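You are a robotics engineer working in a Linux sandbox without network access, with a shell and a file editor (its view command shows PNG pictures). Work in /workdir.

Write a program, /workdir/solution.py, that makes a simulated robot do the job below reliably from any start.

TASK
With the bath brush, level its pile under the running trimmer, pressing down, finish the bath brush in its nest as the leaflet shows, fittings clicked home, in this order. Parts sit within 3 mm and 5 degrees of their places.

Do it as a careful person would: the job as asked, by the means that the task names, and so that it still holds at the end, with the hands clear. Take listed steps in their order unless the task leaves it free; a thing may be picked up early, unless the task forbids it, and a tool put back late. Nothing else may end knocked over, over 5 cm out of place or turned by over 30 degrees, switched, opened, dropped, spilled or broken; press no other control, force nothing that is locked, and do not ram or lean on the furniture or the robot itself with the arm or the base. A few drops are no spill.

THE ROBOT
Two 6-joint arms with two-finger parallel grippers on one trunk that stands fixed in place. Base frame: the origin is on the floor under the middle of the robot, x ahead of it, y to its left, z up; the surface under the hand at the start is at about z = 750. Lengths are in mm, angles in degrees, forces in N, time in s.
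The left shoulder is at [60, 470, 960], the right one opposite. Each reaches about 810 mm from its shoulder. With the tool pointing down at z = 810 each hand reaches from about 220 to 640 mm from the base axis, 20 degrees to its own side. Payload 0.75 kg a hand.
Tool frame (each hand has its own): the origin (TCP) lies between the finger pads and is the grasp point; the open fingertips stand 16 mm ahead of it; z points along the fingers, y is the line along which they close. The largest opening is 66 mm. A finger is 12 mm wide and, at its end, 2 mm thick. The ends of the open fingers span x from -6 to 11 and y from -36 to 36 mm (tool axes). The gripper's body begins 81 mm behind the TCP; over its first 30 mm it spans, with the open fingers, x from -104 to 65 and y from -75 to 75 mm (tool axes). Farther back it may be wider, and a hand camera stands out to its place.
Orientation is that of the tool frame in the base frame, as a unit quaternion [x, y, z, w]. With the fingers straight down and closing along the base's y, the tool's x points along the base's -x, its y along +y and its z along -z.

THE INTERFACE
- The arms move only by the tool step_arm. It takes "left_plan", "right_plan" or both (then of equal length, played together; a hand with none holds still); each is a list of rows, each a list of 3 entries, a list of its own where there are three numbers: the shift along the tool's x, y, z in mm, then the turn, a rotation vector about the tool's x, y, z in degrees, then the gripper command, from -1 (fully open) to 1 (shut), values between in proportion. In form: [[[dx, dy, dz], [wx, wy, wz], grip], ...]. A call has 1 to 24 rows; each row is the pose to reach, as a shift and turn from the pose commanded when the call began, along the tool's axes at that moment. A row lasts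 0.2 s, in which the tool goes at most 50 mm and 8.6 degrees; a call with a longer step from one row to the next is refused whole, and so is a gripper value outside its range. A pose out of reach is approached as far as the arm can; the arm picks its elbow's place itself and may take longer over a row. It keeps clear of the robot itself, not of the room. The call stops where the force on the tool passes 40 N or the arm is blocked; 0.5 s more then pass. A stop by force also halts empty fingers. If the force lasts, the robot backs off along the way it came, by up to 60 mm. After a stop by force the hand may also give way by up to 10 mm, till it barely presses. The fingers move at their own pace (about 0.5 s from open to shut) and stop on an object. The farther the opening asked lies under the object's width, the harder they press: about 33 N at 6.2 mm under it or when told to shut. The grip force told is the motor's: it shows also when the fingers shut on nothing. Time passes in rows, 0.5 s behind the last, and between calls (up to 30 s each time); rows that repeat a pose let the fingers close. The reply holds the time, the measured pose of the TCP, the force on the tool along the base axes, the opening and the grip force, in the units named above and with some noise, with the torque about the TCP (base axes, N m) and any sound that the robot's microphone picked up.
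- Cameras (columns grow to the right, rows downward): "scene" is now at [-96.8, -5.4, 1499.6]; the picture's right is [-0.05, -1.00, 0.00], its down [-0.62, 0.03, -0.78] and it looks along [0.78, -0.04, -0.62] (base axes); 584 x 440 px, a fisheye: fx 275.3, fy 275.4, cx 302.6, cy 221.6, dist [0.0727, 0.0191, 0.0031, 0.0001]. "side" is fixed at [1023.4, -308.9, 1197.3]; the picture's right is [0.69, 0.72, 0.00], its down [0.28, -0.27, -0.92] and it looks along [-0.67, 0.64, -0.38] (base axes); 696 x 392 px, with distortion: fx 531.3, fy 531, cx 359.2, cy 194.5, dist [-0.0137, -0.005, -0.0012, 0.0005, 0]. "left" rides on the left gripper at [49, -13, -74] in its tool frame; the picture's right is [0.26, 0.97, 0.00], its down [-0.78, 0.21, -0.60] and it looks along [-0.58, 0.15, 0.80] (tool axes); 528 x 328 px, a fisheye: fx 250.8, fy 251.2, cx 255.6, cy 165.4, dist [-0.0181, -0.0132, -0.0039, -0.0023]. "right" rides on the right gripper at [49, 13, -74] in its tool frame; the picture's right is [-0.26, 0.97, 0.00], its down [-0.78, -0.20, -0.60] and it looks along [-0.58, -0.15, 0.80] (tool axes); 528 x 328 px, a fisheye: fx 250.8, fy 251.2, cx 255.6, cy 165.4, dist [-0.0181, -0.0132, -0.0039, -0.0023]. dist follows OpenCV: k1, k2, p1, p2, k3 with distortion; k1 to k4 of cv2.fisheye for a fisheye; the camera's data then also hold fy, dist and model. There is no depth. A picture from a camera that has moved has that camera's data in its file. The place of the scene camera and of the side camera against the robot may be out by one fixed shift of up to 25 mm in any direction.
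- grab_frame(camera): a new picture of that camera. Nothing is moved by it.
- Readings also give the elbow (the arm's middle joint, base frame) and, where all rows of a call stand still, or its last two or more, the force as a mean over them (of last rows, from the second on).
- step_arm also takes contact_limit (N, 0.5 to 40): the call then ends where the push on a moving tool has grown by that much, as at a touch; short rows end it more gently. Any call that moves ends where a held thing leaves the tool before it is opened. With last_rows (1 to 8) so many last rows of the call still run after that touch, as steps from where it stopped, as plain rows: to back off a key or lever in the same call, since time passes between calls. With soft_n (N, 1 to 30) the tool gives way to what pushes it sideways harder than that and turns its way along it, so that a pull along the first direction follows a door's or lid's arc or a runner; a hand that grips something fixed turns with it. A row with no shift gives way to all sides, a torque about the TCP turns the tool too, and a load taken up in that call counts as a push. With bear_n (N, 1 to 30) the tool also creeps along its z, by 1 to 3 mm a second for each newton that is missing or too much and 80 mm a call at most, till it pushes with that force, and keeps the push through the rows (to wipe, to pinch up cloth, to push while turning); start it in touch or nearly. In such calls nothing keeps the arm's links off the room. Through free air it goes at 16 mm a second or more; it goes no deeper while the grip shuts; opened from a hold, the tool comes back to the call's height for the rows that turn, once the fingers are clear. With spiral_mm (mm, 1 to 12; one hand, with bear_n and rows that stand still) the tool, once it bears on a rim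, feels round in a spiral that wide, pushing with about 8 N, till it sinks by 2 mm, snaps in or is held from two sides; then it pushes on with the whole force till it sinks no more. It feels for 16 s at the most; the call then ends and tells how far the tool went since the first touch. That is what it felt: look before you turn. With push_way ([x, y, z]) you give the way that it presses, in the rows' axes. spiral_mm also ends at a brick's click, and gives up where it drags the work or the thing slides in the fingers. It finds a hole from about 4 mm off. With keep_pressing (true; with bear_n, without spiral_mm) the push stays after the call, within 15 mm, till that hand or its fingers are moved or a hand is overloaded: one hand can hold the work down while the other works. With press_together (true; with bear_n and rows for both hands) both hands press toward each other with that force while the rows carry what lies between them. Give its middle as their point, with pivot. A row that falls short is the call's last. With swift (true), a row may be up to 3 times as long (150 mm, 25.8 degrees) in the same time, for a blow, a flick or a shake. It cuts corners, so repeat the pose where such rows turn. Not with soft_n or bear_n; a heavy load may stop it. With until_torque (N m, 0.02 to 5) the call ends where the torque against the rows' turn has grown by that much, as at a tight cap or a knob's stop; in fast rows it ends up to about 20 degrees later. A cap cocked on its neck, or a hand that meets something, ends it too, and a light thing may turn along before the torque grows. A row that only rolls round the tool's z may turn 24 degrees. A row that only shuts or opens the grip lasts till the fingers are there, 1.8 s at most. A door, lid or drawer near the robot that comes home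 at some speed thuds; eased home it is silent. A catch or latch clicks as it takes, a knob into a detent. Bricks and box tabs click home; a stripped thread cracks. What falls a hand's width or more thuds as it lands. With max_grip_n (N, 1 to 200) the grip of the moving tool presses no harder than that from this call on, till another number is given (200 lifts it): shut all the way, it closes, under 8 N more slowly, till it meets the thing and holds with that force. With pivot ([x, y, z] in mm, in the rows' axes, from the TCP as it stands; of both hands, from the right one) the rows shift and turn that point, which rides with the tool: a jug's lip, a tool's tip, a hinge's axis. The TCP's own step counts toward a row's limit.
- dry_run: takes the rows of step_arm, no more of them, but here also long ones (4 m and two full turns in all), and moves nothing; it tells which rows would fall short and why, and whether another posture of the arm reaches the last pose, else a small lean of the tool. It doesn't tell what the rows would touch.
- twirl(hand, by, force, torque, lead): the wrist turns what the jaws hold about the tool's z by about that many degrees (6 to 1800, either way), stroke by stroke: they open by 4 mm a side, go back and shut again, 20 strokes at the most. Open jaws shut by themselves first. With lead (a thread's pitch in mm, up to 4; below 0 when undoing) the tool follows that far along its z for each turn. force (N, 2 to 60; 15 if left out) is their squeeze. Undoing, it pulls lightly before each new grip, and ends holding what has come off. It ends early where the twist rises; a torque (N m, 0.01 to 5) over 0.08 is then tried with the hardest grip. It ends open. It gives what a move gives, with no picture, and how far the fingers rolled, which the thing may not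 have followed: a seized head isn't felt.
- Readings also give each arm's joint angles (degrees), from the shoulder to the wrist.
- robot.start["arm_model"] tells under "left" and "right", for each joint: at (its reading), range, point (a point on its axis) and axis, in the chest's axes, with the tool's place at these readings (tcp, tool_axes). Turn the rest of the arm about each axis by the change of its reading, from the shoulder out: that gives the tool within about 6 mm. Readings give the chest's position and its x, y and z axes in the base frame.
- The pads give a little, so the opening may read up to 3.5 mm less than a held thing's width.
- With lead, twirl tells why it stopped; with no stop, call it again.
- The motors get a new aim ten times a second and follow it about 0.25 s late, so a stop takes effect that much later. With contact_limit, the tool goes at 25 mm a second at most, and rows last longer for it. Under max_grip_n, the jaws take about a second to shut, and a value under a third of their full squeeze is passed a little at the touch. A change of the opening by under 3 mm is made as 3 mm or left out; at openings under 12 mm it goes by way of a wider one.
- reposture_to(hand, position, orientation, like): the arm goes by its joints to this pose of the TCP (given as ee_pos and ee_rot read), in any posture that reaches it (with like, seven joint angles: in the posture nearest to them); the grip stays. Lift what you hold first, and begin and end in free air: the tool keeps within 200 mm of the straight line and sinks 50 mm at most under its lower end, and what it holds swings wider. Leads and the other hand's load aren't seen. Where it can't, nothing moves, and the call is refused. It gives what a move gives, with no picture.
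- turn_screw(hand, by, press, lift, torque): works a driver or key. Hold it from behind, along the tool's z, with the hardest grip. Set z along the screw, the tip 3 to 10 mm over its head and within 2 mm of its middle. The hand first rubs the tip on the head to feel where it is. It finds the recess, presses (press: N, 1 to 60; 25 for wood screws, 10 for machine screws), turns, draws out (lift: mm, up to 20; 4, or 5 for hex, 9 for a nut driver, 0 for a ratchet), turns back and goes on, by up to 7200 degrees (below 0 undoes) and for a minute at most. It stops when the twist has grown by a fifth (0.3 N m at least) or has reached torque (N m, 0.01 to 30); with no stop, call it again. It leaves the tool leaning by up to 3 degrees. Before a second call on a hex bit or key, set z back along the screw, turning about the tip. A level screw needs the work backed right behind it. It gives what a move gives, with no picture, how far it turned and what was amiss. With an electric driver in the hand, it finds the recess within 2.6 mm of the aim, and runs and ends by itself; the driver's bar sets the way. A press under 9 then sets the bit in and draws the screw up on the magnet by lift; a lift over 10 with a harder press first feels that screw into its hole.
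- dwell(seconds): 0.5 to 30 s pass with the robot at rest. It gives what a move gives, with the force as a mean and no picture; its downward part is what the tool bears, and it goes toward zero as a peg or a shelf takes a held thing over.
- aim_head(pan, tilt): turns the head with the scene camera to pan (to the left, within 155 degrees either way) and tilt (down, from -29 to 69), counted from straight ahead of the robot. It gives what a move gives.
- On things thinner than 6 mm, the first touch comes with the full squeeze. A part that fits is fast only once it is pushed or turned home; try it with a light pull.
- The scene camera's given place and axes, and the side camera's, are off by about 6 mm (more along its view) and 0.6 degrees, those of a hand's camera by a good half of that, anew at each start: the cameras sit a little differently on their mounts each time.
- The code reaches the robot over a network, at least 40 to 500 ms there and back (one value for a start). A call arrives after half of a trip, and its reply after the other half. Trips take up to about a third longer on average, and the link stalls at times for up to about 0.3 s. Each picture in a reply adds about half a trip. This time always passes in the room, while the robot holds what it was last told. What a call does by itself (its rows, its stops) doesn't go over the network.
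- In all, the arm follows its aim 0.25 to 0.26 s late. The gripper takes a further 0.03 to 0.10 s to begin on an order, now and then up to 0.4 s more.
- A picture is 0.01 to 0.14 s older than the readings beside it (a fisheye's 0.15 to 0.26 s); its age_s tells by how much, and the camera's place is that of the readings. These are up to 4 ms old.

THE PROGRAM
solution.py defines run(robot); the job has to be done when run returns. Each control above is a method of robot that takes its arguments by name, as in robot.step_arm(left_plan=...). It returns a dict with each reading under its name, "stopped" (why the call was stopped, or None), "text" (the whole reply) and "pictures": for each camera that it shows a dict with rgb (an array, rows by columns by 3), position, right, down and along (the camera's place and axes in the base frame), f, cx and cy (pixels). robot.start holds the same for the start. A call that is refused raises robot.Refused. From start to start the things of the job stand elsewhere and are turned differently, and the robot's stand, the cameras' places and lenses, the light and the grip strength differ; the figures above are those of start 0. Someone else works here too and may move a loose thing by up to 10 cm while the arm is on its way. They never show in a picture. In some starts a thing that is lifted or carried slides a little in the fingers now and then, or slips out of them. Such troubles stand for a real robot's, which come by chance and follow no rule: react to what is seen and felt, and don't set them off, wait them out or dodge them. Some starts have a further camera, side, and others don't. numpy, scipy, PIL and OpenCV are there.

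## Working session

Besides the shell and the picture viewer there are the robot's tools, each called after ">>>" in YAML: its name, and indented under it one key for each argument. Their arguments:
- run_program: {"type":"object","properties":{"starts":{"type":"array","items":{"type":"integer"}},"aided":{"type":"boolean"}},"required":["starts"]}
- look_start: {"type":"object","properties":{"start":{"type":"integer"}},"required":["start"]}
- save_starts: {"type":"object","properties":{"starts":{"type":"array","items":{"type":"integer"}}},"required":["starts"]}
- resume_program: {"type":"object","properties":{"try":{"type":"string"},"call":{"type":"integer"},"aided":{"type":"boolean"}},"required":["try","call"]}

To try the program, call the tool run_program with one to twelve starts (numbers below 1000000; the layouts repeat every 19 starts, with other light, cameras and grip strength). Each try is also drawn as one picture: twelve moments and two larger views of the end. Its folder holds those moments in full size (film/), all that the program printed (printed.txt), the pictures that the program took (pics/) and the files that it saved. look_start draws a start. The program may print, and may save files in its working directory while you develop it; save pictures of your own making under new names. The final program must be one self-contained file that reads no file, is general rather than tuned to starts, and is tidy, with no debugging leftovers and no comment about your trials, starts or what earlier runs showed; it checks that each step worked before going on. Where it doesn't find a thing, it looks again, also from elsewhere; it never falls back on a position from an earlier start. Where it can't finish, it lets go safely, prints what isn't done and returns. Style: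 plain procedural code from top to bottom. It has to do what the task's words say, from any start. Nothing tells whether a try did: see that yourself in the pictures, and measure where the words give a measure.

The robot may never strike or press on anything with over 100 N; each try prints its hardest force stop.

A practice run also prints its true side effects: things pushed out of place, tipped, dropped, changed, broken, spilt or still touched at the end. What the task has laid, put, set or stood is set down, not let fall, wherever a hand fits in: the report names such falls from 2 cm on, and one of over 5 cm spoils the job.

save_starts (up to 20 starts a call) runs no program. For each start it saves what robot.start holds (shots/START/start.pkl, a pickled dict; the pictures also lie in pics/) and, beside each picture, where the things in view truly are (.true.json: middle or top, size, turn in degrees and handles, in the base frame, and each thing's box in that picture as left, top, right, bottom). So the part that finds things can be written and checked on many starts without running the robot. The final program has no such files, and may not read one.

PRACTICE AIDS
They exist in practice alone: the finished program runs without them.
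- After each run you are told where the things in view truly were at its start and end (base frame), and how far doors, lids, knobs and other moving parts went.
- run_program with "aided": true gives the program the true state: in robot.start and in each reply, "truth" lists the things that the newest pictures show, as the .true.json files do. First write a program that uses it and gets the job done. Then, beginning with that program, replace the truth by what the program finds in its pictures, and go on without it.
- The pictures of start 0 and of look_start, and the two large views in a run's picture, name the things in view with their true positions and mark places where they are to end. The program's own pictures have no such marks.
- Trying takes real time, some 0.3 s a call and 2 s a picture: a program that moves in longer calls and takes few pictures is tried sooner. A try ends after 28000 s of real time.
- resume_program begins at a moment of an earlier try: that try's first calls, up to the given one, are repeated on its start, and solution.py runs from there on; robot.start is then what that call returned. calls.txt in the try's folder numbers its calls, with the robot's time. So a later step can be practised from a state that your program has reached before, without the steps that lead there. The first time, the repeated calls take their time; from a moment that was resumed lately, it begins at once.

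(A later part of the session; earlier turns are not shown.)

View /workdir/v/a.png

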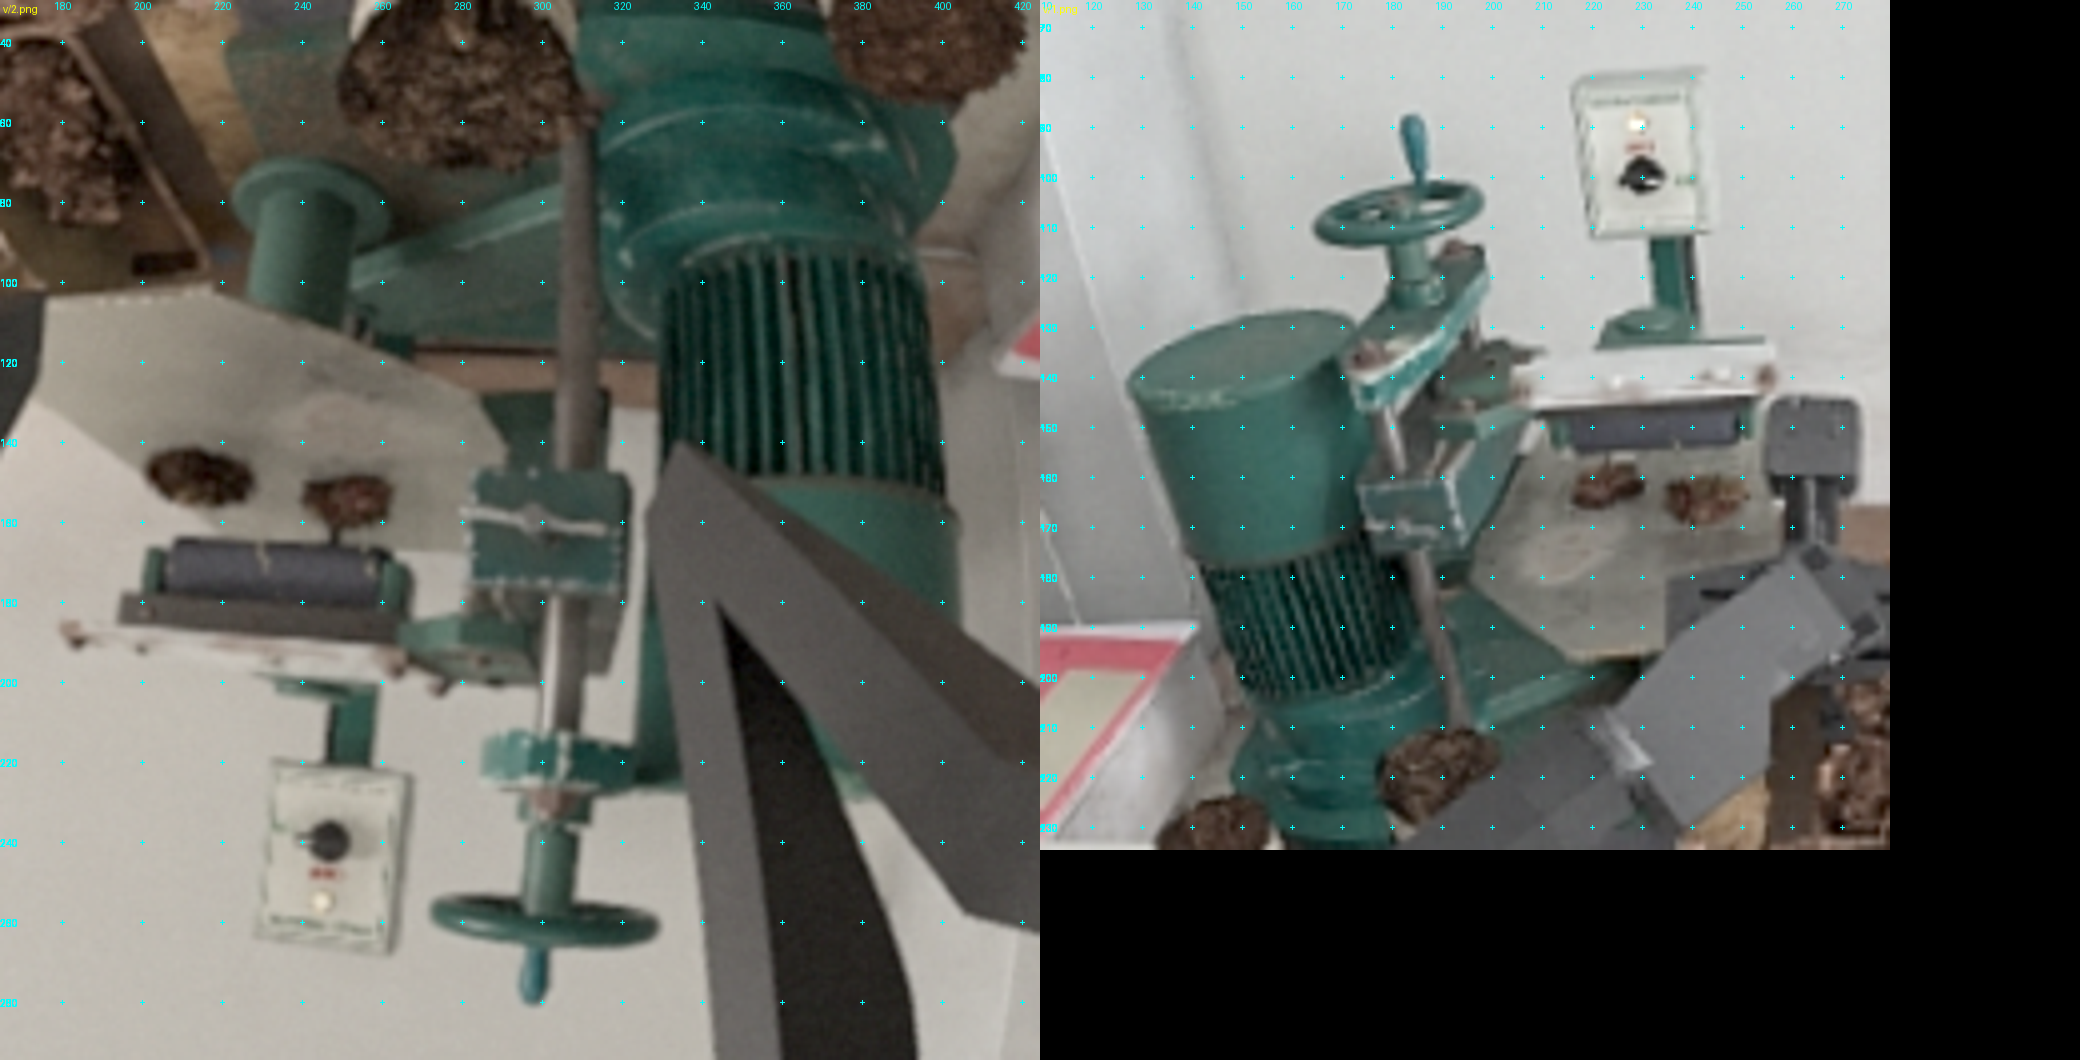

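```bash
cd /workdir; ls; wc -l *.py
```

```text
b1.py
b2.py
b3.py
b4.py
bundle.py
crop.py
e1.py
geo.py
grid.py
kin.py
last.sh
lib0.py
lib1.py
mont.py
pics
runs
shots
solution.py
start0
t1.py
t2.py
t3.py
v
vis.py
   40 b1.py
   30 b2.py
   11 b3.py
   40 b4.py
   60 bundle.py
    9 crop.py
   15 e1.py
   35 geo.py
   15 grid.py
   21 kin.py
   27 lib0.py
   49 lib1.py
   12 mont.py
   85 solution.py
   26 t1.py
   18 t2.py
   31 t3.py
  127 vis.py
  651 total
```

```bash
cd /workdir; cat vis.py; cat kin.py; cat lib1.py
```

```text
import numpy as np, cv2
from scipy.spatial import ConvexHull
from scipy.spatial.transform import Rotation as Rot

def frame(p=(0,0,0),R=None):
    T=np.eye(4); T[:3,3]=p
    if R is not None: T[:3,:3]=R
    return T
def flat(x,y,z=0.,yaw=0.): return frame((x,y,z),Rot.from_euler('z',yaw,degrees=True).as_matrix())
def nudge(d): return frame(d[:3],Rot.from_rotvec(d[3:6],degrees=True).as_matrix())
def gap(T): return np.r_[T[:3,3],Rot.from_matrix(T[:3,:3]).as_rotvec(degrees=True)]
def put(T,P): return np.asarray(P,float)@T[:3,:3].T+T[:3,3]
inv=np.linalg.inv
def cam_frame(c): return frame(c['position'],Rot.from_matrix(np.array([c['right'],c['down'],c['along']],float).T).as_matrix())
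def project(c,X):
    k=c['dist']
    if c['model']!='fisheye':
        a,b=X[...,0]/X[...,2],X[...,1]/X[...,2]; r2=np.minimum(a*a+b*b,2); s=1+k[0]*r2+k[1]*r2**2+k[4]*r2**3
        return np.stack([c['f']*(a*s+2*k[2]*a*b+k[3]*(r2+2*a*a))+c['cx'],c['fy']*(b*s+k[2]*(r2+2*b*b)+2*k[3]*a*b)+c['cy']],-1)
    r=np.hypot(X[...,0],X[...,1])+1e-9; t=np.minimum(np.arctan2(r,X[...,2]),1.35); t2=t*t
    d=t*(1+t2*(k[0]+t2*(k[1]+t2*(k[2]+t2*k[3]))))/r
    return np.stack([c['f']*X[...,0]*d+c['cx'],c['fy']*X[...,1]*d+c['cy']],-1)
def rays(c,uv):
    uv=np.asarray(uv,float); k=c['dist']; x=(uv[...,0]-c['cx'])/c['f']; y=(uv[...,1]-c['cy'])/c['fy']
    d=np.hypot(x,y)+1e-9; t=d
    for _ in range(12):
        t2=np.minimum(t*t,1.8); t=d/(1+t2*(k[0]+t2*(k[1]+t2*(k[2]+t2*k[3]))))
    return np.stack([x/d*np.sin(t),y/d*np.sin(t),np.cos(t)],-1)

def ring(r,z,x=0.,y=0.,n=32):
    a=np.arange(n)*2*np.pi/n; return np.c_[x+r*np.cos(a),y+r*np.sin(a),np.full(n,float(z))]
def rect(x0,x1,y0,y1,z): return np.array([[x0,y0,z],[x1,y0,z],[x1,y1,z],[x0,y1,z]],float)
def solid(tone,*pts):
    v=np.vstack(pts); h=ConvexHull(v); e=[]; faces=[]
    for f,(s,nb) in enumerate(zip(h.simplices,h.neighbors)):
        for k,g in enumerate(nb):
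            if g>f and h.equations[f,:3]@h.equations[g,:3]<0.99999: e.append(np.delete(s,k)); faces.append(h.equations[[f,g]])
    return dict(tone=tone,v=v,e=np.array(e),faces=np.array(faces),planes=np.unique(h.equations.round(5),axis=0))
def box(tone,x0,x1,y0,y1,z0,z1): return solid(tone,rect(x0,x1,y0,y1,z0),rect(x0,x1,y0,y1,z1))
def post(tone,r,z0,z1,x=0.,y=0.): return solid(tone,ring(r,z0,x,y),ring(r,z1,x,y))
def mark(tone,v,closed=True):
    i=np.arange(len(v)-(not closed)); return dict(tone=tone,v=np.asarray(v,float),e=np.c_[i,(i+1)%len(v)])
TONES={'any':(0,0,0),'line':(0,0,0),'dark':(-.5,-.5,-.5),'light':(.3,.5,.7),'blue':(-1.,0,1.),'wood':(1.,0,-1.),'red':(1.,-1.,0),'brass':(0,1.,-1.),'green':(-1.5,1.5,0),'grey':(-1.,0,1.3)}
def hidden(part,eye,P):
    n,d=part['planes'][:,:3],part['planes'][:,3]+0.15
    a=n@eye+d; b=(P-eye)@n.T
    with np.errstate(divide='ignore',invalid='ignore'): t=-a/b
    return np.where(b<0,t,0).max(1)<np.where(b>0,t,1).min(1)
def outline(c,models,poses,step=4.0):
    """poses: name -> object in camera frame"""
    out={k:[] for k in('P','name','part','ijt','uv','n','tone','X')}
    for name,T in poses.items():
        eye=inv(T)[:3,3]
        for k,part in enumerate(models[name]):
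            if part['tone'] is None: continue
            e=part['e']; v=part['v']
            if 'faces' in part:
                s=part['faces']@np.r_[eye,1]>0; e=e[s[:,0]!=s[:,1]]
            if not len(e): continue
            t=np.linspace(0,1,17); fine=v[e[:,0],None]*(1-t)[:,None]+v[e[:,1],None]*t[:,None]-eye
            fine/=np.linalg.norm(fine,axis=2,keepdims=True)
            arc=np.r_[0,np.cumsum(np.linalg.norm(np.diff(fine,axis=1),axis=2))]*c['f']
            at=np.interp(np.arange(step/2,arc[-1],step),arc,np.arange(len(arc))/16)
            i=at.astype(int); t=(at-i)[:,None]; a,b=v[e[i,0]],v[e[i,1]]; P=a*(1-t)+b*t
            X=put(T,P); uv=project(c,X); d=project(c,put(T,P+(b-a)*1e-3))-uv
            n=np.c_[d[:,1],-d[:,0]]/(np.linalg.norm(d,axis=1)[:,None]+1e-12)
            n*=-np.sign(((project(c,put(T,P+(v.mean(0)-P)*1e-3))-uv)*n).sum(1)+1e-15)[:,None]
            for key,val in zip(out,(P,[name]*len(P),[k]*len(P),np.c_[e[i],t],uv,n,[part['tone']]*len(P),X)):
                if len(P): out[key].append(val)
    out={k:np.concatenate(v) for k,v in out.items()}
    sunk=np.array(['sunk' in models[a][b] for a,b in zip(out['name'],out['part'])])
    X,uv=out['X'],out['uv']; H,W=c['rgb'].shape[:2]
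    ok=(X[:,2]>0.58*np.linalg.norm(X,axis=1))&(uv>4).all(1)&(uv<(W-5,H-5)).all(1)
    for name,T in poses.items():
        Ti=inv(T); Q=put(Ti,X)
        for part in models[name]:
            m=ok&~(sunk&(out['name']==name)) if part['tone'] else ok.copy()
            if 'planes' in part and m.any(): ok[m]=~hidden(part,Ti[:3,3],Q[m])
    return {k:v[ok] for k,v in out.items()}
def edges(c,o,reach):
    """offset along the normal to the best edge, and its strength"""
    if 'img' not in c: c['img']=cv2.GaussianBlur(c['rgb'].astype(np.float32),(0,0),0.7)
    s=np.arange(-reach-2,reach+2.01,0.5); n=o['n']; tang=n[:,::-1]*(1,-1); prof=0
    for k in(-1.5,0,1.5):
        m=((o['uv']+k*tang)[:,None]+s[:,None]*n[:,None]).astype(np.float32)
        prof=prof+cv2.remap(c['img'],m[...,0],m[...,1],cv2.INTER_LINEAR,borderMode=cv2.BORDER_REPLICATE)/3
    fall=prof[:,2:-6]-prof[:,6:-2]; s=s[4:-4]
    sig=(fall*np.array([TONES[t] for t in o['tone']])[:,None]).sum(2)
    m=o['tone']=='any'; sig[m]=np.linalg.norm(fall[m],axis=2)
    m=o['tone']=='line'; L=prof[m].sum(2); sig[m]=np.minimum(L[:,:-8],L[:,8:])-L[:,4:-4]
    sig/=prof.mean((1,2))[:,None]+30
    peak=(sig[:,1:-1]>=sig[:,:-2])&(sig[:,1:-1]>sig[:,2:])
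    score=np.sqrt(np.maximum(sig[:,1:-1],0))*peak*np.exp(-0.5*(s[1:-1]/reach)**2)
    j=score.argmax(1)+1; r=np.arange(len(j)); a,b,d=sig[r,j-1],sig[r,j],sig[r,j+1]
    off=s[j]+0.25*np.clip((a-d)/np.minimum(a-2*b+d,-1e-9),-1,1)
    return off,np.clip((b-0.04)/0.10,0,1)*(score.max(1)>0)
def draw(c,o,k=2,off=None,w=None):
    im=cv2.resize(np.ascontiguousarray(c['rgb']),None,fx=k,fy=k,interpolation=cv2.INTER_CUBIC)
    for i,p in enumerate(o['uv']):
        col=(0,255,0) if off is None or (abs(off[i])<1 and w[i]>0.3) else (255,0,255)
        cv2.circle(im,tuple(np.round(((p+.5)*k-.5)*8).astype(int)),7,col,-1,cv2.LINE_AA,3)
    return im
def response(c,tone):
    """12 half-size maps: how near an edge of that tone and direction lies"""
    if tone not in c:
        img=cv2.GaussianBlur(c['rgb'].astype(np.float32),(0,0),1.0); level=cv2.blur(img.mean(2),(9,9))+30
        g=img.mean(2) if tone in('any','line') else img@np.float32(TONES[tone])
        gx,gy,xx,xy,yy=(cv2.Sobel(g,-1,a,b)/level for a,b in((1,0),(0,1),(2,0),(1,1),(0,2))); maps=[]
        for a in np.arange(12)*np.pi/6:
            u,v=float(np.cos(a)),float(np.sin(a)); m=-gx*u-gy*v
            m=2*(xx*u*u+2*xy*u*v+yy*v*v)-abs(m) if tone=='line' else (abs(m) if tone=='any' else m)-abs(gx*v-gy*u)
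            m=cv2.dilate(np.clip((m-0.08)/0.2,0,1),np.ones((5,5)))[::2,::2]
            maps.append(np.pad((cv2.GaussianBlur(m,(0,0),1.3)-0.6*cv2.blur(m,(17,17)))[1:-1,1:-1],1))
        c[tone]=np.array(maps)
    return c[tone]
def search(c,o,T,sd,n=1200,rounds=6):
    rng=np.random.default_rng(0); pick=rng.permutation(len(o['X']))[:160]; sd=np.array(sd,float)
    tones,which=np.unique(o['tone'][pick],return_inverse=True); maps=np.array([response(c,t) for t in tones])
    P=put(inv(T),o['X'][pick]); way=np.round(np.arctan2(*o['n'][pick].T[::-1])*6/np.pi).astype(int)%12
    d=rng.normal(size=(2*n,6))*sd; d[0]=0
    for k in range(rounds):
        X=P@(T[:3,:3]@Rot.from_rotvec(d[:,3:],degrees=True).as_matrix()).transpose(0,2,1)+put(T,d[:,:3])[:,None]
        uv=np.clip(project(c,X.astype(np.float32))/2+0.5,0,np.array(maps.shape[:1:-1])-1).astype(int)
        score=maps[which,way,uv[...,1],uv[...,0]].mean(1)-0.003*((d/(sd+1e-9))**2).sum(1)
        best=d[np.argsort(-score)[:40]]
        d=np.vstack([best,best[rng.integers(40,size=n)]+rng.normal(size=(n,6))*sd*0.5*0.65**k])
    return nudge(best[0])
import numpy as np
from scipy.spatial.transform import Rotation as Rot
np.set_printoptions(precision=2,suppress=True,linewidth=200)
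SIDE={'left':-1.0,'right':1.0}
UPPER,FORE,HAND,KINK=305.85,300.0,199.7,11.23
LO=np.array([-175,-104,2,-175,-105,-175.]); HI=np.array([175,70,178,175,126,175.])
def rot(ax,a): return Rot.from_euler(ax,a,degrees=True).as_matrix()
def Rt(yaw=0,tilt=0,roll=0): return rot('ZYZ',[yaw,180-tilt,roll])
def shoulder(h): return np.array([60,-470*SIDE[h],960.])
def fk(h,q):
    s=SIDE[h]
    U=rot('ZY',[s*q[0],q[1]+KINK]); F=rot('ZY',[s*q[0],q[1]+q[2]]); R=F@rot('ZYZ',[s*q[3],q[4],s*q[5]])
    return shoulder(h)+UPPER*U[:,2]+FORE*F[:,2]+HAND*R[:,2],R
def ik(h,p,R,flip=False):
    s=SIDE[h]; w=p-HAND*R[:,2]-shoulder(h); d=np.linalg.norm(w)
    if d>UPPER+FORE-0.5: return None
    a=np.degrees(np.arctan2(w[1],w[0])); lean=np.degrees(np.arccos(w[2]/d))
    u=np.degrees(np.arccos((UPPER**2+d*d-FORE**2)/(2*UPPER*d))); f=np.degrees(np.arccos((FORE**2+d*d-UPPER**2)/(2*FORE*d)))
    M=rot('ZY',[a,lean+f]).T@R; k=-1 if flip else 1
    e=np.degrees([np.arctan2(k*M[1,2],k*M[0,2]),k*np.arccos(np.clip(M[2,2],-1,1)),np.arctan2(k*M[2,1],-k*M[2,0])])
    return np.array([s*a,lean-u-KINK,u+f+KINK,s*e[0],e[1],s*e[2]])
S={}
def pose(h):
    r=S['r']; return np.array(r[h+'_ee_pos'],float),Rot.from_quat(r[h+'_ee_rot']).as_matrix()
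def joints(h): return np.delete(S['r'][h+'_joint angles'],2)
def extra():
    return ' | '.join(l for l in S['r']['text'].split('\n') if not l.startswith(('left_','right_','chest','head','clock')) and 'joints allow' not in l)
def show(h,tag=''):
    r=S['r']; p,R=pose(h); cp,cR=S['cmd'][h]
    a,b=ik(h,p,R),ik(h,cp,cR)
    print(tag,h[0],'t',r['clock'],'p',p,'e',(p-cp).round(1),'dq',None if a is None or b is None else a-b,'F',r[h+'_ft_force'],'w',r[h+'_width'],'q',joints(h).round(),extra())
def init(robot):
    S['robot']=robot; S['r']=robot.start
    if 'left_ee_pos' not in S['r']: S['r']=robot.dwell(seconds=0.5)
    S['cmd']={h:pose(h) for h in('left','right')}; S['g']={'left':-1,'right':-1}
def repo(h,p,R):
    q=ik(h,np.array(p,float),R)
    S['r']=S['robot'].reposture_to(hand=h,position=[float(a) for a in p],orientation=Rot.from_matrix(R).as_quat().tolist(),like=np.insert(q,2,0).tolist())
    S['cmd'][h]=(np.array(p,float),R); show(h,'repo')
def play(h,poses,**kw):
    for i in range(0,len(poses),24):
        p0,R0=S['cmd'][h]; part=poses[i:i+24]
        rows=[[(R0.T@(p-p0)).tolist(),np.degrees(Rot.from_matrix(R0.T@R).as_rotvec()).tolist(),S['g'][h]] for p,R in part]
        S['r']=S['robot'].step_arm(**{h+'_plan':rows},**kw); S['cmd'][h]=part[-1]; show(h)
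        if S['r']['stopped']: S['cmd'][h]=pose(h); return False
    return True
def go(h,p=None,R=None,g=None,v=40,w=8,hold=0,**kw):
    p0,R0=S['cmd'][h]
    p=p0 if p is None else np.array(p,float)
    if R is None: R=R0
    if g is not None: S['g'][h]=g
    rv=Rot.from_matrix(R0.T@R).as_rotvec()
    n=max(1,int(np.ceil(max(np.linalg.norm(p-p0)/v,np.degrees(np.linalg.norm(rv))/w))))
    return play(h,[(p0+(p-p0)*i/n,R0@Rot.from_rotvec(rv*i/n).as_matrix()) for i in list(range(1,n+1))+[n]*hold],**kw)
def goj(h,p,R,g=None,v=35,w=6):
    if g is not None: S['g'][h]=g
    a=ik(h,*S['cmd'][h]); b=ik(h,np.array(p,float),R); n=1
    while True:
        P=[fk(h,a+(b-a)*i/n) for i in range(n+1)]
        if all(np.linalg.norm(x[0]-y[0])<v and np.degrees(Rot.from_matrix(x[1].T@y[1]).magnitude())<w for x,y in zip(P,P[1:])): break
        n+=1
    return play(h,P[1:])
def thing(name,r=None):
    for t in (r or S['r']).get('truth',[]):
        if t['name']==name: return t
def snap(cam,*names):
    r=S['robot'].grab_frame(camera=cam)
    for t in r.get('truth',[]):
        if any(n in t['name'] for n in names): print('   ',{k:v for k,v in t.items() if k not in('box','corners')})
    return r
```

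```bash
cd /workdir; cat bundle.py b1.py b2.py b4.py
```

```text
import vis, pickle, json, geo, sys, os
from vis import *
from PIL import Image
np.set_printoptions(precision=2,suppress=True,linewidth=200)
def fast(build,p):
    keep=vis.solid; vis.solid=lambda tone,*pts: dict(v=np.vstack(pts))
    try: return build(p)
    finally: vis.solid=keep
def skewJ(X):
    J=np.zeros((len(X),3,6)); J[:,:,:3]=np.eye(3)
    for k in range(3): J[:,:,3+k]=np.cross(np.eye(3)[k],X)*np.pi/180
    return J
def lens(c,L): return dict(c,f=c['f']*(1+L[0]/100),fy=c['fy']*(1+L[0]/100),cx=c['cx']+L[1],cy=c['cy']+L[2],dist=[c['dist'][0]+L[3]/100]+list(c['dist'][1:]))
def bundle(build,p,sd,views,mounts,reaches,free=True,sdrift=(6,6,6,3,3,3),smount=(1.5,1.5,3.5,.3,.3,.3),slens=(1e-4,)*4):
    """view: c, H (tool in world), D (drift), key (mount), things {name:(model,parent,T)}; mounts: key->[M0,delta]"""
    names=[k for k in p if sd.get(k,sd['*'])>0] if free else []; keys=list(mounts); n0=len(names); n1=n0+10*len(keys); N=n1+6*len(views)
    for k in keys:
        if len(mounts[k])<3: mounts[k].append(np.zeros(4))
    for reach in reaches:
        mod=build(p); dm=[fast(build,{**p,k:p[k]+.01}) for k in names]
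        pr=np.r_[[sd.get(k,sd['*']) for k in names],(list(smount)+list(slens))*len(keys),list(sdrift)*len(views)]
        x=np.r_[np.zeros(n0),np.concatenate([np.r_[gap(mounts[k][1]),mounts[k][2]] for k in keys]),np.concatenate([gap(v['D']) for v in views])]
        A=np.diag(1/pr**2); b=-x/pr**2; tot=[]
        for i,v in enumerate(views):
            M0,dM,L=mounts[v['key']]; c=lens(v['c'],L); Tt=dM@inv(M0); Tw=Tt@v['D']@inv(v['H'])
            poses={k:(Tt if par=='tool' else Tw)@T for k,(m,par,T) in v['things'].items()}
            o=outline(c,{k:mod[t[0]] for k,t in v['things'].items()},poses); off,w=edges(c,o,reach); v['o']=o,off,w
            X=o['X']; g=np.stack([((project(c,X+e*.01)-o['uv'])*o['n']).sum(1)*100 for e in np.eye(3)],1)
            J=np.zeros((len(X),n0+16)); J[:,n0+6:n0+10]=np.stack([((project(lens(c,e*.01),X)-o['uv'])*o['n']).sum(1)*100 for e in np.eye(4)],1); J[:,n0:n0+6]=np.einsum('ni,nij->nj',g,skewJ(X))
            isw=np.array([v['things'][k][1]!='tool' for k in o['name']])
            J[:,n0+10:]=np.einsum('ni,nij->nj',g@Tt[:3,:3],skewJ(put(inv(Tt),X)))*isw[:,None]
            if n0:
              for nm,pt in set(zip(o['name'],o['part'])):
                m=(o['name']==nm)&(o['part']==pt); mn=v['things'][nm][0]; a,bb,t=o['ijt'][m].T
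                dv=np.array([d[mn][pt]['v']-mod[mn][pt]['v'] for d in dm])*100
                dP=dv[:,a.astype(int)]*(1-t)[:,None]+dv[:,bb.astype(int)]*t[:,None]
                J[m,:n0]=np.einsum('ni,kni->nk',g[m]@poses[nm][:3,:3],dP)
            W=w/(1+(off/(0.3*reach))**2)/max(1,reach/3)**2; k=n0+10*keys.index(v['key'])
            ix=np.r_[np.arange(n0),k+np.arange(10),n1+6*i+np.arange(6)]
            A[np.ix_(ix,ix)]+=J.T@(J*W[:,None]); b[ix]+=J.T@(W*off); tot.append(((abs(off)<1)*w).sum()/len(w))
        d=np.linalg.solve(A,b)
        for j,k in enumerate(names): p[k]+=d[j]
        for j,k in enumerate(keys): mounts[k][1]=nudge(d[n0+10*j:])@mounts[k][1]; mounts[k][2]=mounts[k][2]+d[n0+10*j+6:][:4]
        for i,v in enumerate(views): v['D']=nudge(d[n1+6*i:])@v['D']; v['score']=tot[i]
        print(reach,np.mean(tot).round(3),end='; ',flush=True)
    s=np.sqrt(np.diag(np.linalg.inv(A)))
    print(); print(' '.join(f'{k}={p[k]:.2f}({s[j]:.2f})' for j,k in enumerate(names)))
def sheet(views,dst,cols=2,k=1.8):
    ims=[]
    for v in views:
        im=draw(v['c'],v['o'][0],2,*v['o'][1:]); cv2.putText(im,v.get('tag',''),(5,20),0,.6,(255,255,0),1); ims.append(cv2.resize(im,(int(528*k),int(328*k)),interpolation=cv2.INTER_AREA))
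    while len(ims)%cols: ims.append(ims[0]*0)
    Image.fromarray(np.vstack([np.hstack(ims[i:i+cols]) for i in range(0,len(ims),cols)])).save(dst)
def truth(s):
    out={}
    for cam in('scene','left','right'):
        for t in json.load(open(f'shots/{s}/pics/000_{cam}.true.json'))['things']: out.setdefault(t['name'],t)
    return out
def start(s): return pickle.load(open(f'shots/{s}/start.pkl','rb'))
def mount(r,h): return inv(frame(r[h+'_ee_pos'],Rot.from_quat(r[h+'_ee_rot']).as_matrix()))@cam_frame(r['pictures'][h])
from bundle import *
import vis as V
P0=dict(fx1=5.3,fx0=-3.5,fz=15.,fy=0.,ft=1.,fbx=16.,fbo=20.,fbi=5.,fcx=-26.,fci=6.5,
 bx=230.,by=110.,tx0=75.,tx1=215.,ty0=-5.,ty1=90.,tz=7.,nx=-165.,ny=-55.,nr=42.,nw=17.,ne=196.,nz=.2,pa=35.,pb=35.,pr=4.,pz=8.,pc=170.,pd=25.,
 Bx=-164.5,By=53.,Bw=0.,hw=17.,hz=18.,he=196.,hr=42.,hh=16.,h0=64.,h1=104.,h2=130.,h3=156.,h4=186.,r0=4.,r1=3.3,r4=5.5,hp=14.,
 Gx=145.,Gy=-55.,gl=42.,gw=12.,gz=11.,gs=26.,gr=3.4,g0=0.,
 rr=6.,rz=28.,ru=22.,rs=3.,qr=10.,qz=20.,qu=11.,er=9.,ez=23.,eu=16.,es=5.,eb=3.3,lr=9.5,lt=2.,lz=24.5,lc=6.,lu=12.,ll=15.,ls=3.,X0=145.,Y0=15.)
def build(p):
    globals().update(p)
    def finger(s):
        m=np.array([1,s,1]); a=np.arange(12)*np.pi/6; bul=np.c_[17+8.2*np.cos(a),np.zeros(12),-55+9.5*np.sin(a)]
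        return [V.solid('dark',m*np.array([[fx1,fy,fz],[fx0,fy,fz],[fx1,fy+1,fz],[fx0,fy+1,fz],[fbx,fbi,-39],[fbx,fbo,-39],[fcx,fci,-56],[fcx,20,-56]])),
                V.solid(None,m*(bul+[0,5,0]),m*(bul+[0,26,0]),m*np.array([[16,4,-35],[16,20,-35],[-8,4,-40],[-28,5,-54],[-28,26,-54]])),V.box(None,-19,19.5,5*s,26*s,-85,-55)]
    a=np.arange(32)*np.pi/16
    torus=[np.c_[(lr+lt*np.cos(b))*np.cos(a),np.full(32,lt*np.sin(b)),lz+(lr+lt*np.cos(b))*np.sin(a)] for b in np.linspace(-np.pi/2,np.pi/2,7)]
    return dict(fa=finger(-1),fb=finger(1),
     board=[V.box('wood',-bx,bx,-by,by,-16,0),V.box('dark',tx0,tx1,ty0,ty1,0,tz),V.mark('line',ring(nr,nz,nx,ny,64)),V.mark('line',rect(nx+38,nx+ne,ny-nw,ny+nw,nz),False)]+
       [V.post('grey',pr,0,pz,nx+x,ny+s*y) for x,y in((-pa,pb),(pa,pb),(pc,pd)) for s in(-1,1)],
     brush=[dict(q,v=put(flat(Bx-B0[0],By-B0[1],0,Bw-B0[2]),q['v'])) for q in [V.box('blue',38,he,-hw,hw,0,hz),V.post('blue',hr,0,hh),V.solid(None,ring(38,16),ring(46,46))]+[V.mark('dark',ring(r,z,x)) for x,r,z in((h0,r0,hz),(h4,r4,hz))]+[dict(V.mark('dark',ring(r1,hp,x)),sunk=1) for x in(h1,h2,h3)]],
     grip=[V.box('dark',Gx-145-gl,Gx-145+gl,Gy+55-gw,Gy+55+gw,0,gz)]+[V.mark('dark',ring(gr,gz,Gx-145+g0+x,Gy+55)) for x in(-gs,0,gs)],
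     rivet=[V.post('brass',rr,ru,rz),V.post('dark',rs,0,ru),V.mark('brass',ring(rt,rz))],pad=[V.post('red',qr,qu,qz)],
     eyelet=[V.post('any',er,eu,ez),V.post('any',es,0,eu),V.mark('dark',ring(eb,ez)),V.mark('grey',ring(et,ez))],
     loop=[V.solid('light',*torus),V.post('light',lc,lu,ll),V.post('light',ls,0,lu)])
def things(s,w):
    t=truth(s)['work board']; B=flat(*t['centre'][:2],766,t['yaw'])
    d=dict(fa=('fa','tool',flat(0,-w/2)),fb=('fb','tool',flat(0,w/2)),board=('board','w',B),brush=('brush','w',B@flat(B0[0],B0[1],0,B0[2])),grip=('grip','w',B@flat(145,-55)))
    for i,x in enumerate((95,145,195)): d[f'r{i}']=('rivet','w',B@flat(x,15)); k=('pad','eyelet','loop')[i]; d[k]=(k,'w',B@flat(x,70))
    return d
B0=(-164.5,53,0)
if __name__=='__main__':
    p=dict(P0); r=start(9); mounts={(9,h):[mount(r,h),np.eye(4)] for h in('left','right')}; views=[]
    for f in sorted(os.listdir('runs/004_start9/pics')):
        h=f[4:-4]
        if f.endswith('png') and h in('left','right'):
            c=geo.load('runs/004_start9/pics/'+f); w={'043':0,'047':23,'087':0,'090':23}.get(f[:3],66)
            views.append(dict(c=c,tag=f,key=(9,h),H=cam_frame(c)@inv(mounts[9,h][0]),D=np.eye(4),things=things(9,w)))
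    sd={'*':3.,'Bx':0,'By':0,'Bw':0}
    bundle(build,p,sd,views,mounts,[20,20,14,14,10,10,8],False)
    pickle.dump((p,views,mounts),open('/tmp/b1.pkl','wb'))
    sheet([views[i] for i in(2,4,6,10,13,15,17,18)],'v/a.png')
from b1 import *
import time
def coarse(build,p,v,mounts,sd=(7,7,7,3,3,3)):
    mod=build(p); M0,dM=mounts[v['key']]; Tt=dM@inv(M0); Tw=Tt@inv(v['H'])
    poses={k:(Tt if par=='tool' else Tw)@T for k,(m,par,T) in v['things'].items()}
    o=outline(v['c'],{k:mod[t[0]] for k,t in v['things'].items()},poses); m=~np.isin(o['name'],['fa','fb'])
    v['D']=search(dict(v['c']),{k:a[m] for k,a in o.items()},Tt,sd)
if __name__=='__main__':
    p,views,mounts=pickle.load(open('/tmp/b1.pkl','rb'))
    p.update(h1=99.,h2=127.,h3=155.,gs=28.,fz=14.)
    for s in range(19):
        r=start(s)
        for h in('left','right'):
            if s==9: continue
            mounts[s,h]=[mount(r,h),np.eye(4)]; c=r['pictures'][h]
            views.append(dict(c=c,tag=f'{s}{h}',key=(s,h),H=cam_frame(c)@inv(mounts[s,h][0]),D=np.eye(4),things=things(s,66)))
    t=time.time()
    for v in views: coarse(build,p,v,mounts)
    print(time.time()-t,len(views))
    sd={'*':2.,'Bx':0,'X0':0,'Y0':0}
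    bundle(build,p,sd,views,mounts,[10,8,6,5],False)
    print([(v['tag'],float(round(v['score'],2))) for v in views if v['score']<.5])
    good=[v for v in views if v['score']>.45]
    bundle(build,p,sd,good,mounts,[6,5,4,4,3,3,2,2])
    for v in views:
        if v['score']<.6: coarse(build,p,v,mounts)
    bundle(build,p,sd,views,mounts,[6,4,3,2],False)
    for v in views: print(v['tag'],round(v['score'],2),gap(inv(v['D'])),gap(mounts[v['key']][1]))
    pickle.dump((p,views,mounts),open('/tmp/b2.pkl','wb'))
    sheet([views[i] for i in(4,6,10,15,17,18)],'v/a.png')
import b1
from b2 import *
import vis as V
from kin import fk,ik
T0=dict(ax=-226.,ay=-112.,Bx_=-241.,By_=33.,cx=-140.,cy=127.,dx=150.,dy=127.,ex=148.,ey=-90.,th=6.,d0=-65.,d1=65.,dr=20.,dX=0.,dZ=54.,ox=-25.,o0=-87.,o1=83.,oz=80.,px0=-63.,px1=25.,py0=-108.,py1=91.,pz0=105.,pz1=112.,
 kx=-126.,ky0=129.,ky1=200.,kz0=28.,kz1=85.,cX=-95.,cY=172.,cr=12.,mx=0.,my=315.,mr=85.,mz0=16.,mz1=165.,sx=-25.,sy=-3.,sr=35.,wx=9.,wy=177.,wz=247.,wr=68.,kX=172.,kY=12.,kZ=222.,kr=17.,ux=-120.,uy0=140.,uy1=200.,uz0=155.,uz1=180.,mr2=82.,tX=-285.,tY=132.5,tr=42.)
def cyl(ax,r,a0,a1,u,v): return [np.insert(ring(r,0,u,v)[:,:2],ax,a,axis=1) for a in(a0,a1)]
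def build(p):
    m=b1.build(p); globals().update(p)
    top=np.array([[ax,ay,0],[Bx_,By_,0],[cx,cy,0],[dx,dy,0],[ex,ey,0]])
    m['trimmer']=[V.solid('any',top,top-[0,0,th]),V.solid('dark',*cyl(1,dr,d0,d1,dX,dZ)),V.box('dark',ox,25,o0,o1,oz,pz0),V.box('light',px0,px1,py0,py1,pz0,pz1),
      V.box('any',kx,130,ky0,ky1,kz0,kz1),V.post('red',cr,-185,uz0,cX,cY),V.post('green',mr,mz0,mz1,mx,my),V.post('dark',mr2,-120,mz0,mx,my),V.post('green',sr,-186,-6,sx,sy),
      V.solid('green',ring(wr-4,wz-6,wx,wy),ring(wr,wz,wx,wy),ring(wr-4,wz+6,wx,wy)),V.solid('dark',*cyl(0,kr,kX-4,kX+4,kY,kZ)),V.box('green',ux,130,uy0,uy1,uz0,uz1)]
    m['trimmer']+=[V.post(None,44,-240,-56,tX,tY)]
    return m
STACK={0:(646,331),1:(546,231),2:(596,181),14:(596,181),5:(646,131),6:(646,231),7:(646,181),10:(646,181),11:(646,281),18:(646,281),17:(596,131)}
STACK.update({k:(596,231) for k in(3,4,8,12,16)}); STACK.update({k:(546,281) for k in(9,13,15)})
def machine(s): return flat(935+STACK[s][0]-646,207+STACK[s][1]-331,990,1.7)
if __name__=='__main__':
    p,views,mounts=pickle.load(open('/tmp/b3.pkl','rb')); sd={k:0 for k in p}; sd['*']=4; p.update(T0); sd.update(dX=0,dZ=0,tX=0,tY=0,tr=0)
    sv,sm=pickle.load(open('/tmp/sv.pkl','rb')); dq=pickle.load(open('/tmp/dq0.pkl','rb'))
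    sv=[v for v in sv if v['score']>.45]
    for v in sv: v['H']=v['H']@inv(v['D']); v['D']=np.eye(4)
    hv=[v for v in views if 'png' not in v['tag'] and 'left' in v['tag']]; mounts.update(sm)
    for v in hv: v['H']=v['H']@inv(v['D']); v['D']=np.eye(4)
    for s,h,d,fs in((0,'left',dq,['003_start0/pics/%s_left'%n for n in('021','023','025','027')]),(9,'right',np.array([0,2,-2.37,-2.7,4.16,-2.55]),['009_start9/pics/%s_right'%n for n in('034','087')])):
      for f in fs:
        c=geo.load('runs/'+f+'.png'); H=cam_frame(c)@inv(mounts[s,h][0]); th={k:t for k,t in things(s,66).items() if k in('fa','fb')}
        hv.append(dict(c=c,tag=f[-9:],key=(s,h),H=frame(*fk(h,ik(h,H[:3,3],H[:3,:3])+d)),D=np.eye(4),things=th))
    for v in sv+hv: v['things']['trimmer']=('trimmer','w',machine(v['key'][0]))
    for v in hv[-6:]: coarse(build,p,v,mounts,(5,5,5,1,1,1))
    for k,m in mounts.items(): mounts[k]=[m[0]@inv(m[1]),np.eye(4)]
    bundle(build,p,sd,sv+hv,mounts,[8,6,6,4,4,3,3,2,2],sdrift=(4,4,4,.6,.6,.6),smount=(1e-3,)*6)
    print([gap(v['D']) for v in hv[-6:]])
    pickle.dump(p,open('/tmp/p4.pkl','wb')); sheet(hv[-6:-1]+[v for v in sv if v['tag']=='5side'],'v/a.png')
    for s in range(19):
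        t=truth(s); b=t['work board']; l=t.get('bath brush leaflet'); v=[v for v in sv if v['key']==(s,'scene')][0]
        print(s,b['centre'],b['yaw'],l and (np.array(l['centre'])-b['centre'],np.array(l['centre'][:2])-STACK[s],l['yaw'],l['size']))
    v=sv[0]; T=v['H']@inv(v['D']); d=rays(v['c'],np.array([[300,367.],[72,355]]))@T[:3,:3].T
    for z in(813,833): print(T[:3,3]+d*(z-T[2,3])/d[:,2:])
```

```bash
cd /workdir; mkdir -p keep; cp /tmp/*.pkl keep/; sed -i "s/M0,dM=mounts\[v\['key'\]\];/M0,dM=mounts[v['key']][:2];/" b2.py; time python b4.py
```

```text
8 0.512; 6 0.6; 6 0.624; 4 0.647; 4 0.653; 3 0.661; 3 0.663; 2 0.668; 2 0.667; 
ax=-231.77(0.24) ay=-107.01(0.25) Bx_=-245.79(0.27) By_=35.49(0.46) cx=-135.60(0.96) cy=132.22(0.59) dx=146.42(0.79) dy=133.69(1.10) ex=143.11(0.73) ey=-83.15(0.39) th=4.85(0.14) d0=-69.36(0.60) d1=82.69(0.55) dr=19.84(0.18) ox=-34.23(0.29) o0=-84.03(0.52) o1=84.08(0.77) oz=76.33(0.28) px0=-65.77(0.26) px1=22.69(0.35) py0=-103.40(0.50) py1=85.90(0.91) pz0=104.51(0.17) pz1=111.67(0.20) kx=-131.70(0.26) ky0=126.15(0.41) ky1=202.96(0.36) kz0=27.81(0.17) kz1=84.96(0.21) cX=-109.49(0.48) cY=177.34(0.27) cr=10.55(0.12) mx=-12.36(0.54) my=318.30(0.33) mr=90.15(0.45) mz0=20.65(0.36) mz1=153.13(0.50) sx=-28.73(0.25) sy=6.03(0.27) sr=38.40(0.21) wx=9.31(0.82) wy=177.80(0.68) wz=242.82(0.29) wr=66.23(0.50) kX=162.61(1.48) kY=13.63(0.67) kZ=218.01(0.55) kr=15.34(0.37) ux=-128.80(0.98) uy0=145.52(0.61) uy1=212.46(1.11) uz0=146.52(0.22) uz1=167.67(0.35) mr2=84.61(0.28)
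[array([-0.11,  1.13,  2.59,  0.44, -0.5 , -0.07]), array([-2.82, -4.27,  2.11, -0.32, -0.41, -0.41]), array([-1.16,  4.02, -4.65,  1.23, -0.4 , -0.01]), array([ 0.11, -0.23, -7.54,  0.49, -0.22, -0.31]), array([ 7.28,  0.84, -1.8 , -0.42, -0.14, -0.29]), array([-0.03,  1.38, -5.59, -0.94,  0.06, -0.4 ])]
0 [414.0, 163.0, 762.0] -89.0 None
1 [323.0, 70.0, 762.0] -89.0 None
2 [363.0, 40.0, 762.0] -91.0 None
3 [352.0, 76.0, 762.0] -89.0 None
4 [362.0, 100.0, 762.0] -86.0 None
5 [397.0, -58.0, 762.0] -89.0 None
6 [394.0, 68.0, 762.0] -89.0 None
7 [398.0, 27.0, 762.0] -92.0 None
8 [354.0, 45.0, 762.0] -88.0 None
9 [318.0, 139.0, 762.0] -91.0 None
10 [394.0, 13.0, 762.0] -89.0 None
11 [404.0, 98.0, 762.0] -93.0 None
12 [346.0, 32.0, 762.0] -91.0 None
13 [315.0, 139.0, 762.0] -91.0 None
14 [366.0, -29.0, 762.0] -88.0 None
15 [315.0, 112.0, 762.0] 89.0 None
16 [356.0, 80.0, 762.0] -92.0 None
17 [344.0, -54.0, 762.0] 90.0 None
18 [399.0, 159.0, 762.0] -90.0 None
[[182.14 -28.43 813.  ]
 [178.57 619.07 813.  ]]
[[174.19 -27.98 833.  ]
 [170.72 600.31 833.  ]]
real	0m19.984s
user	0m35.046s
sys	0m0.505s
```

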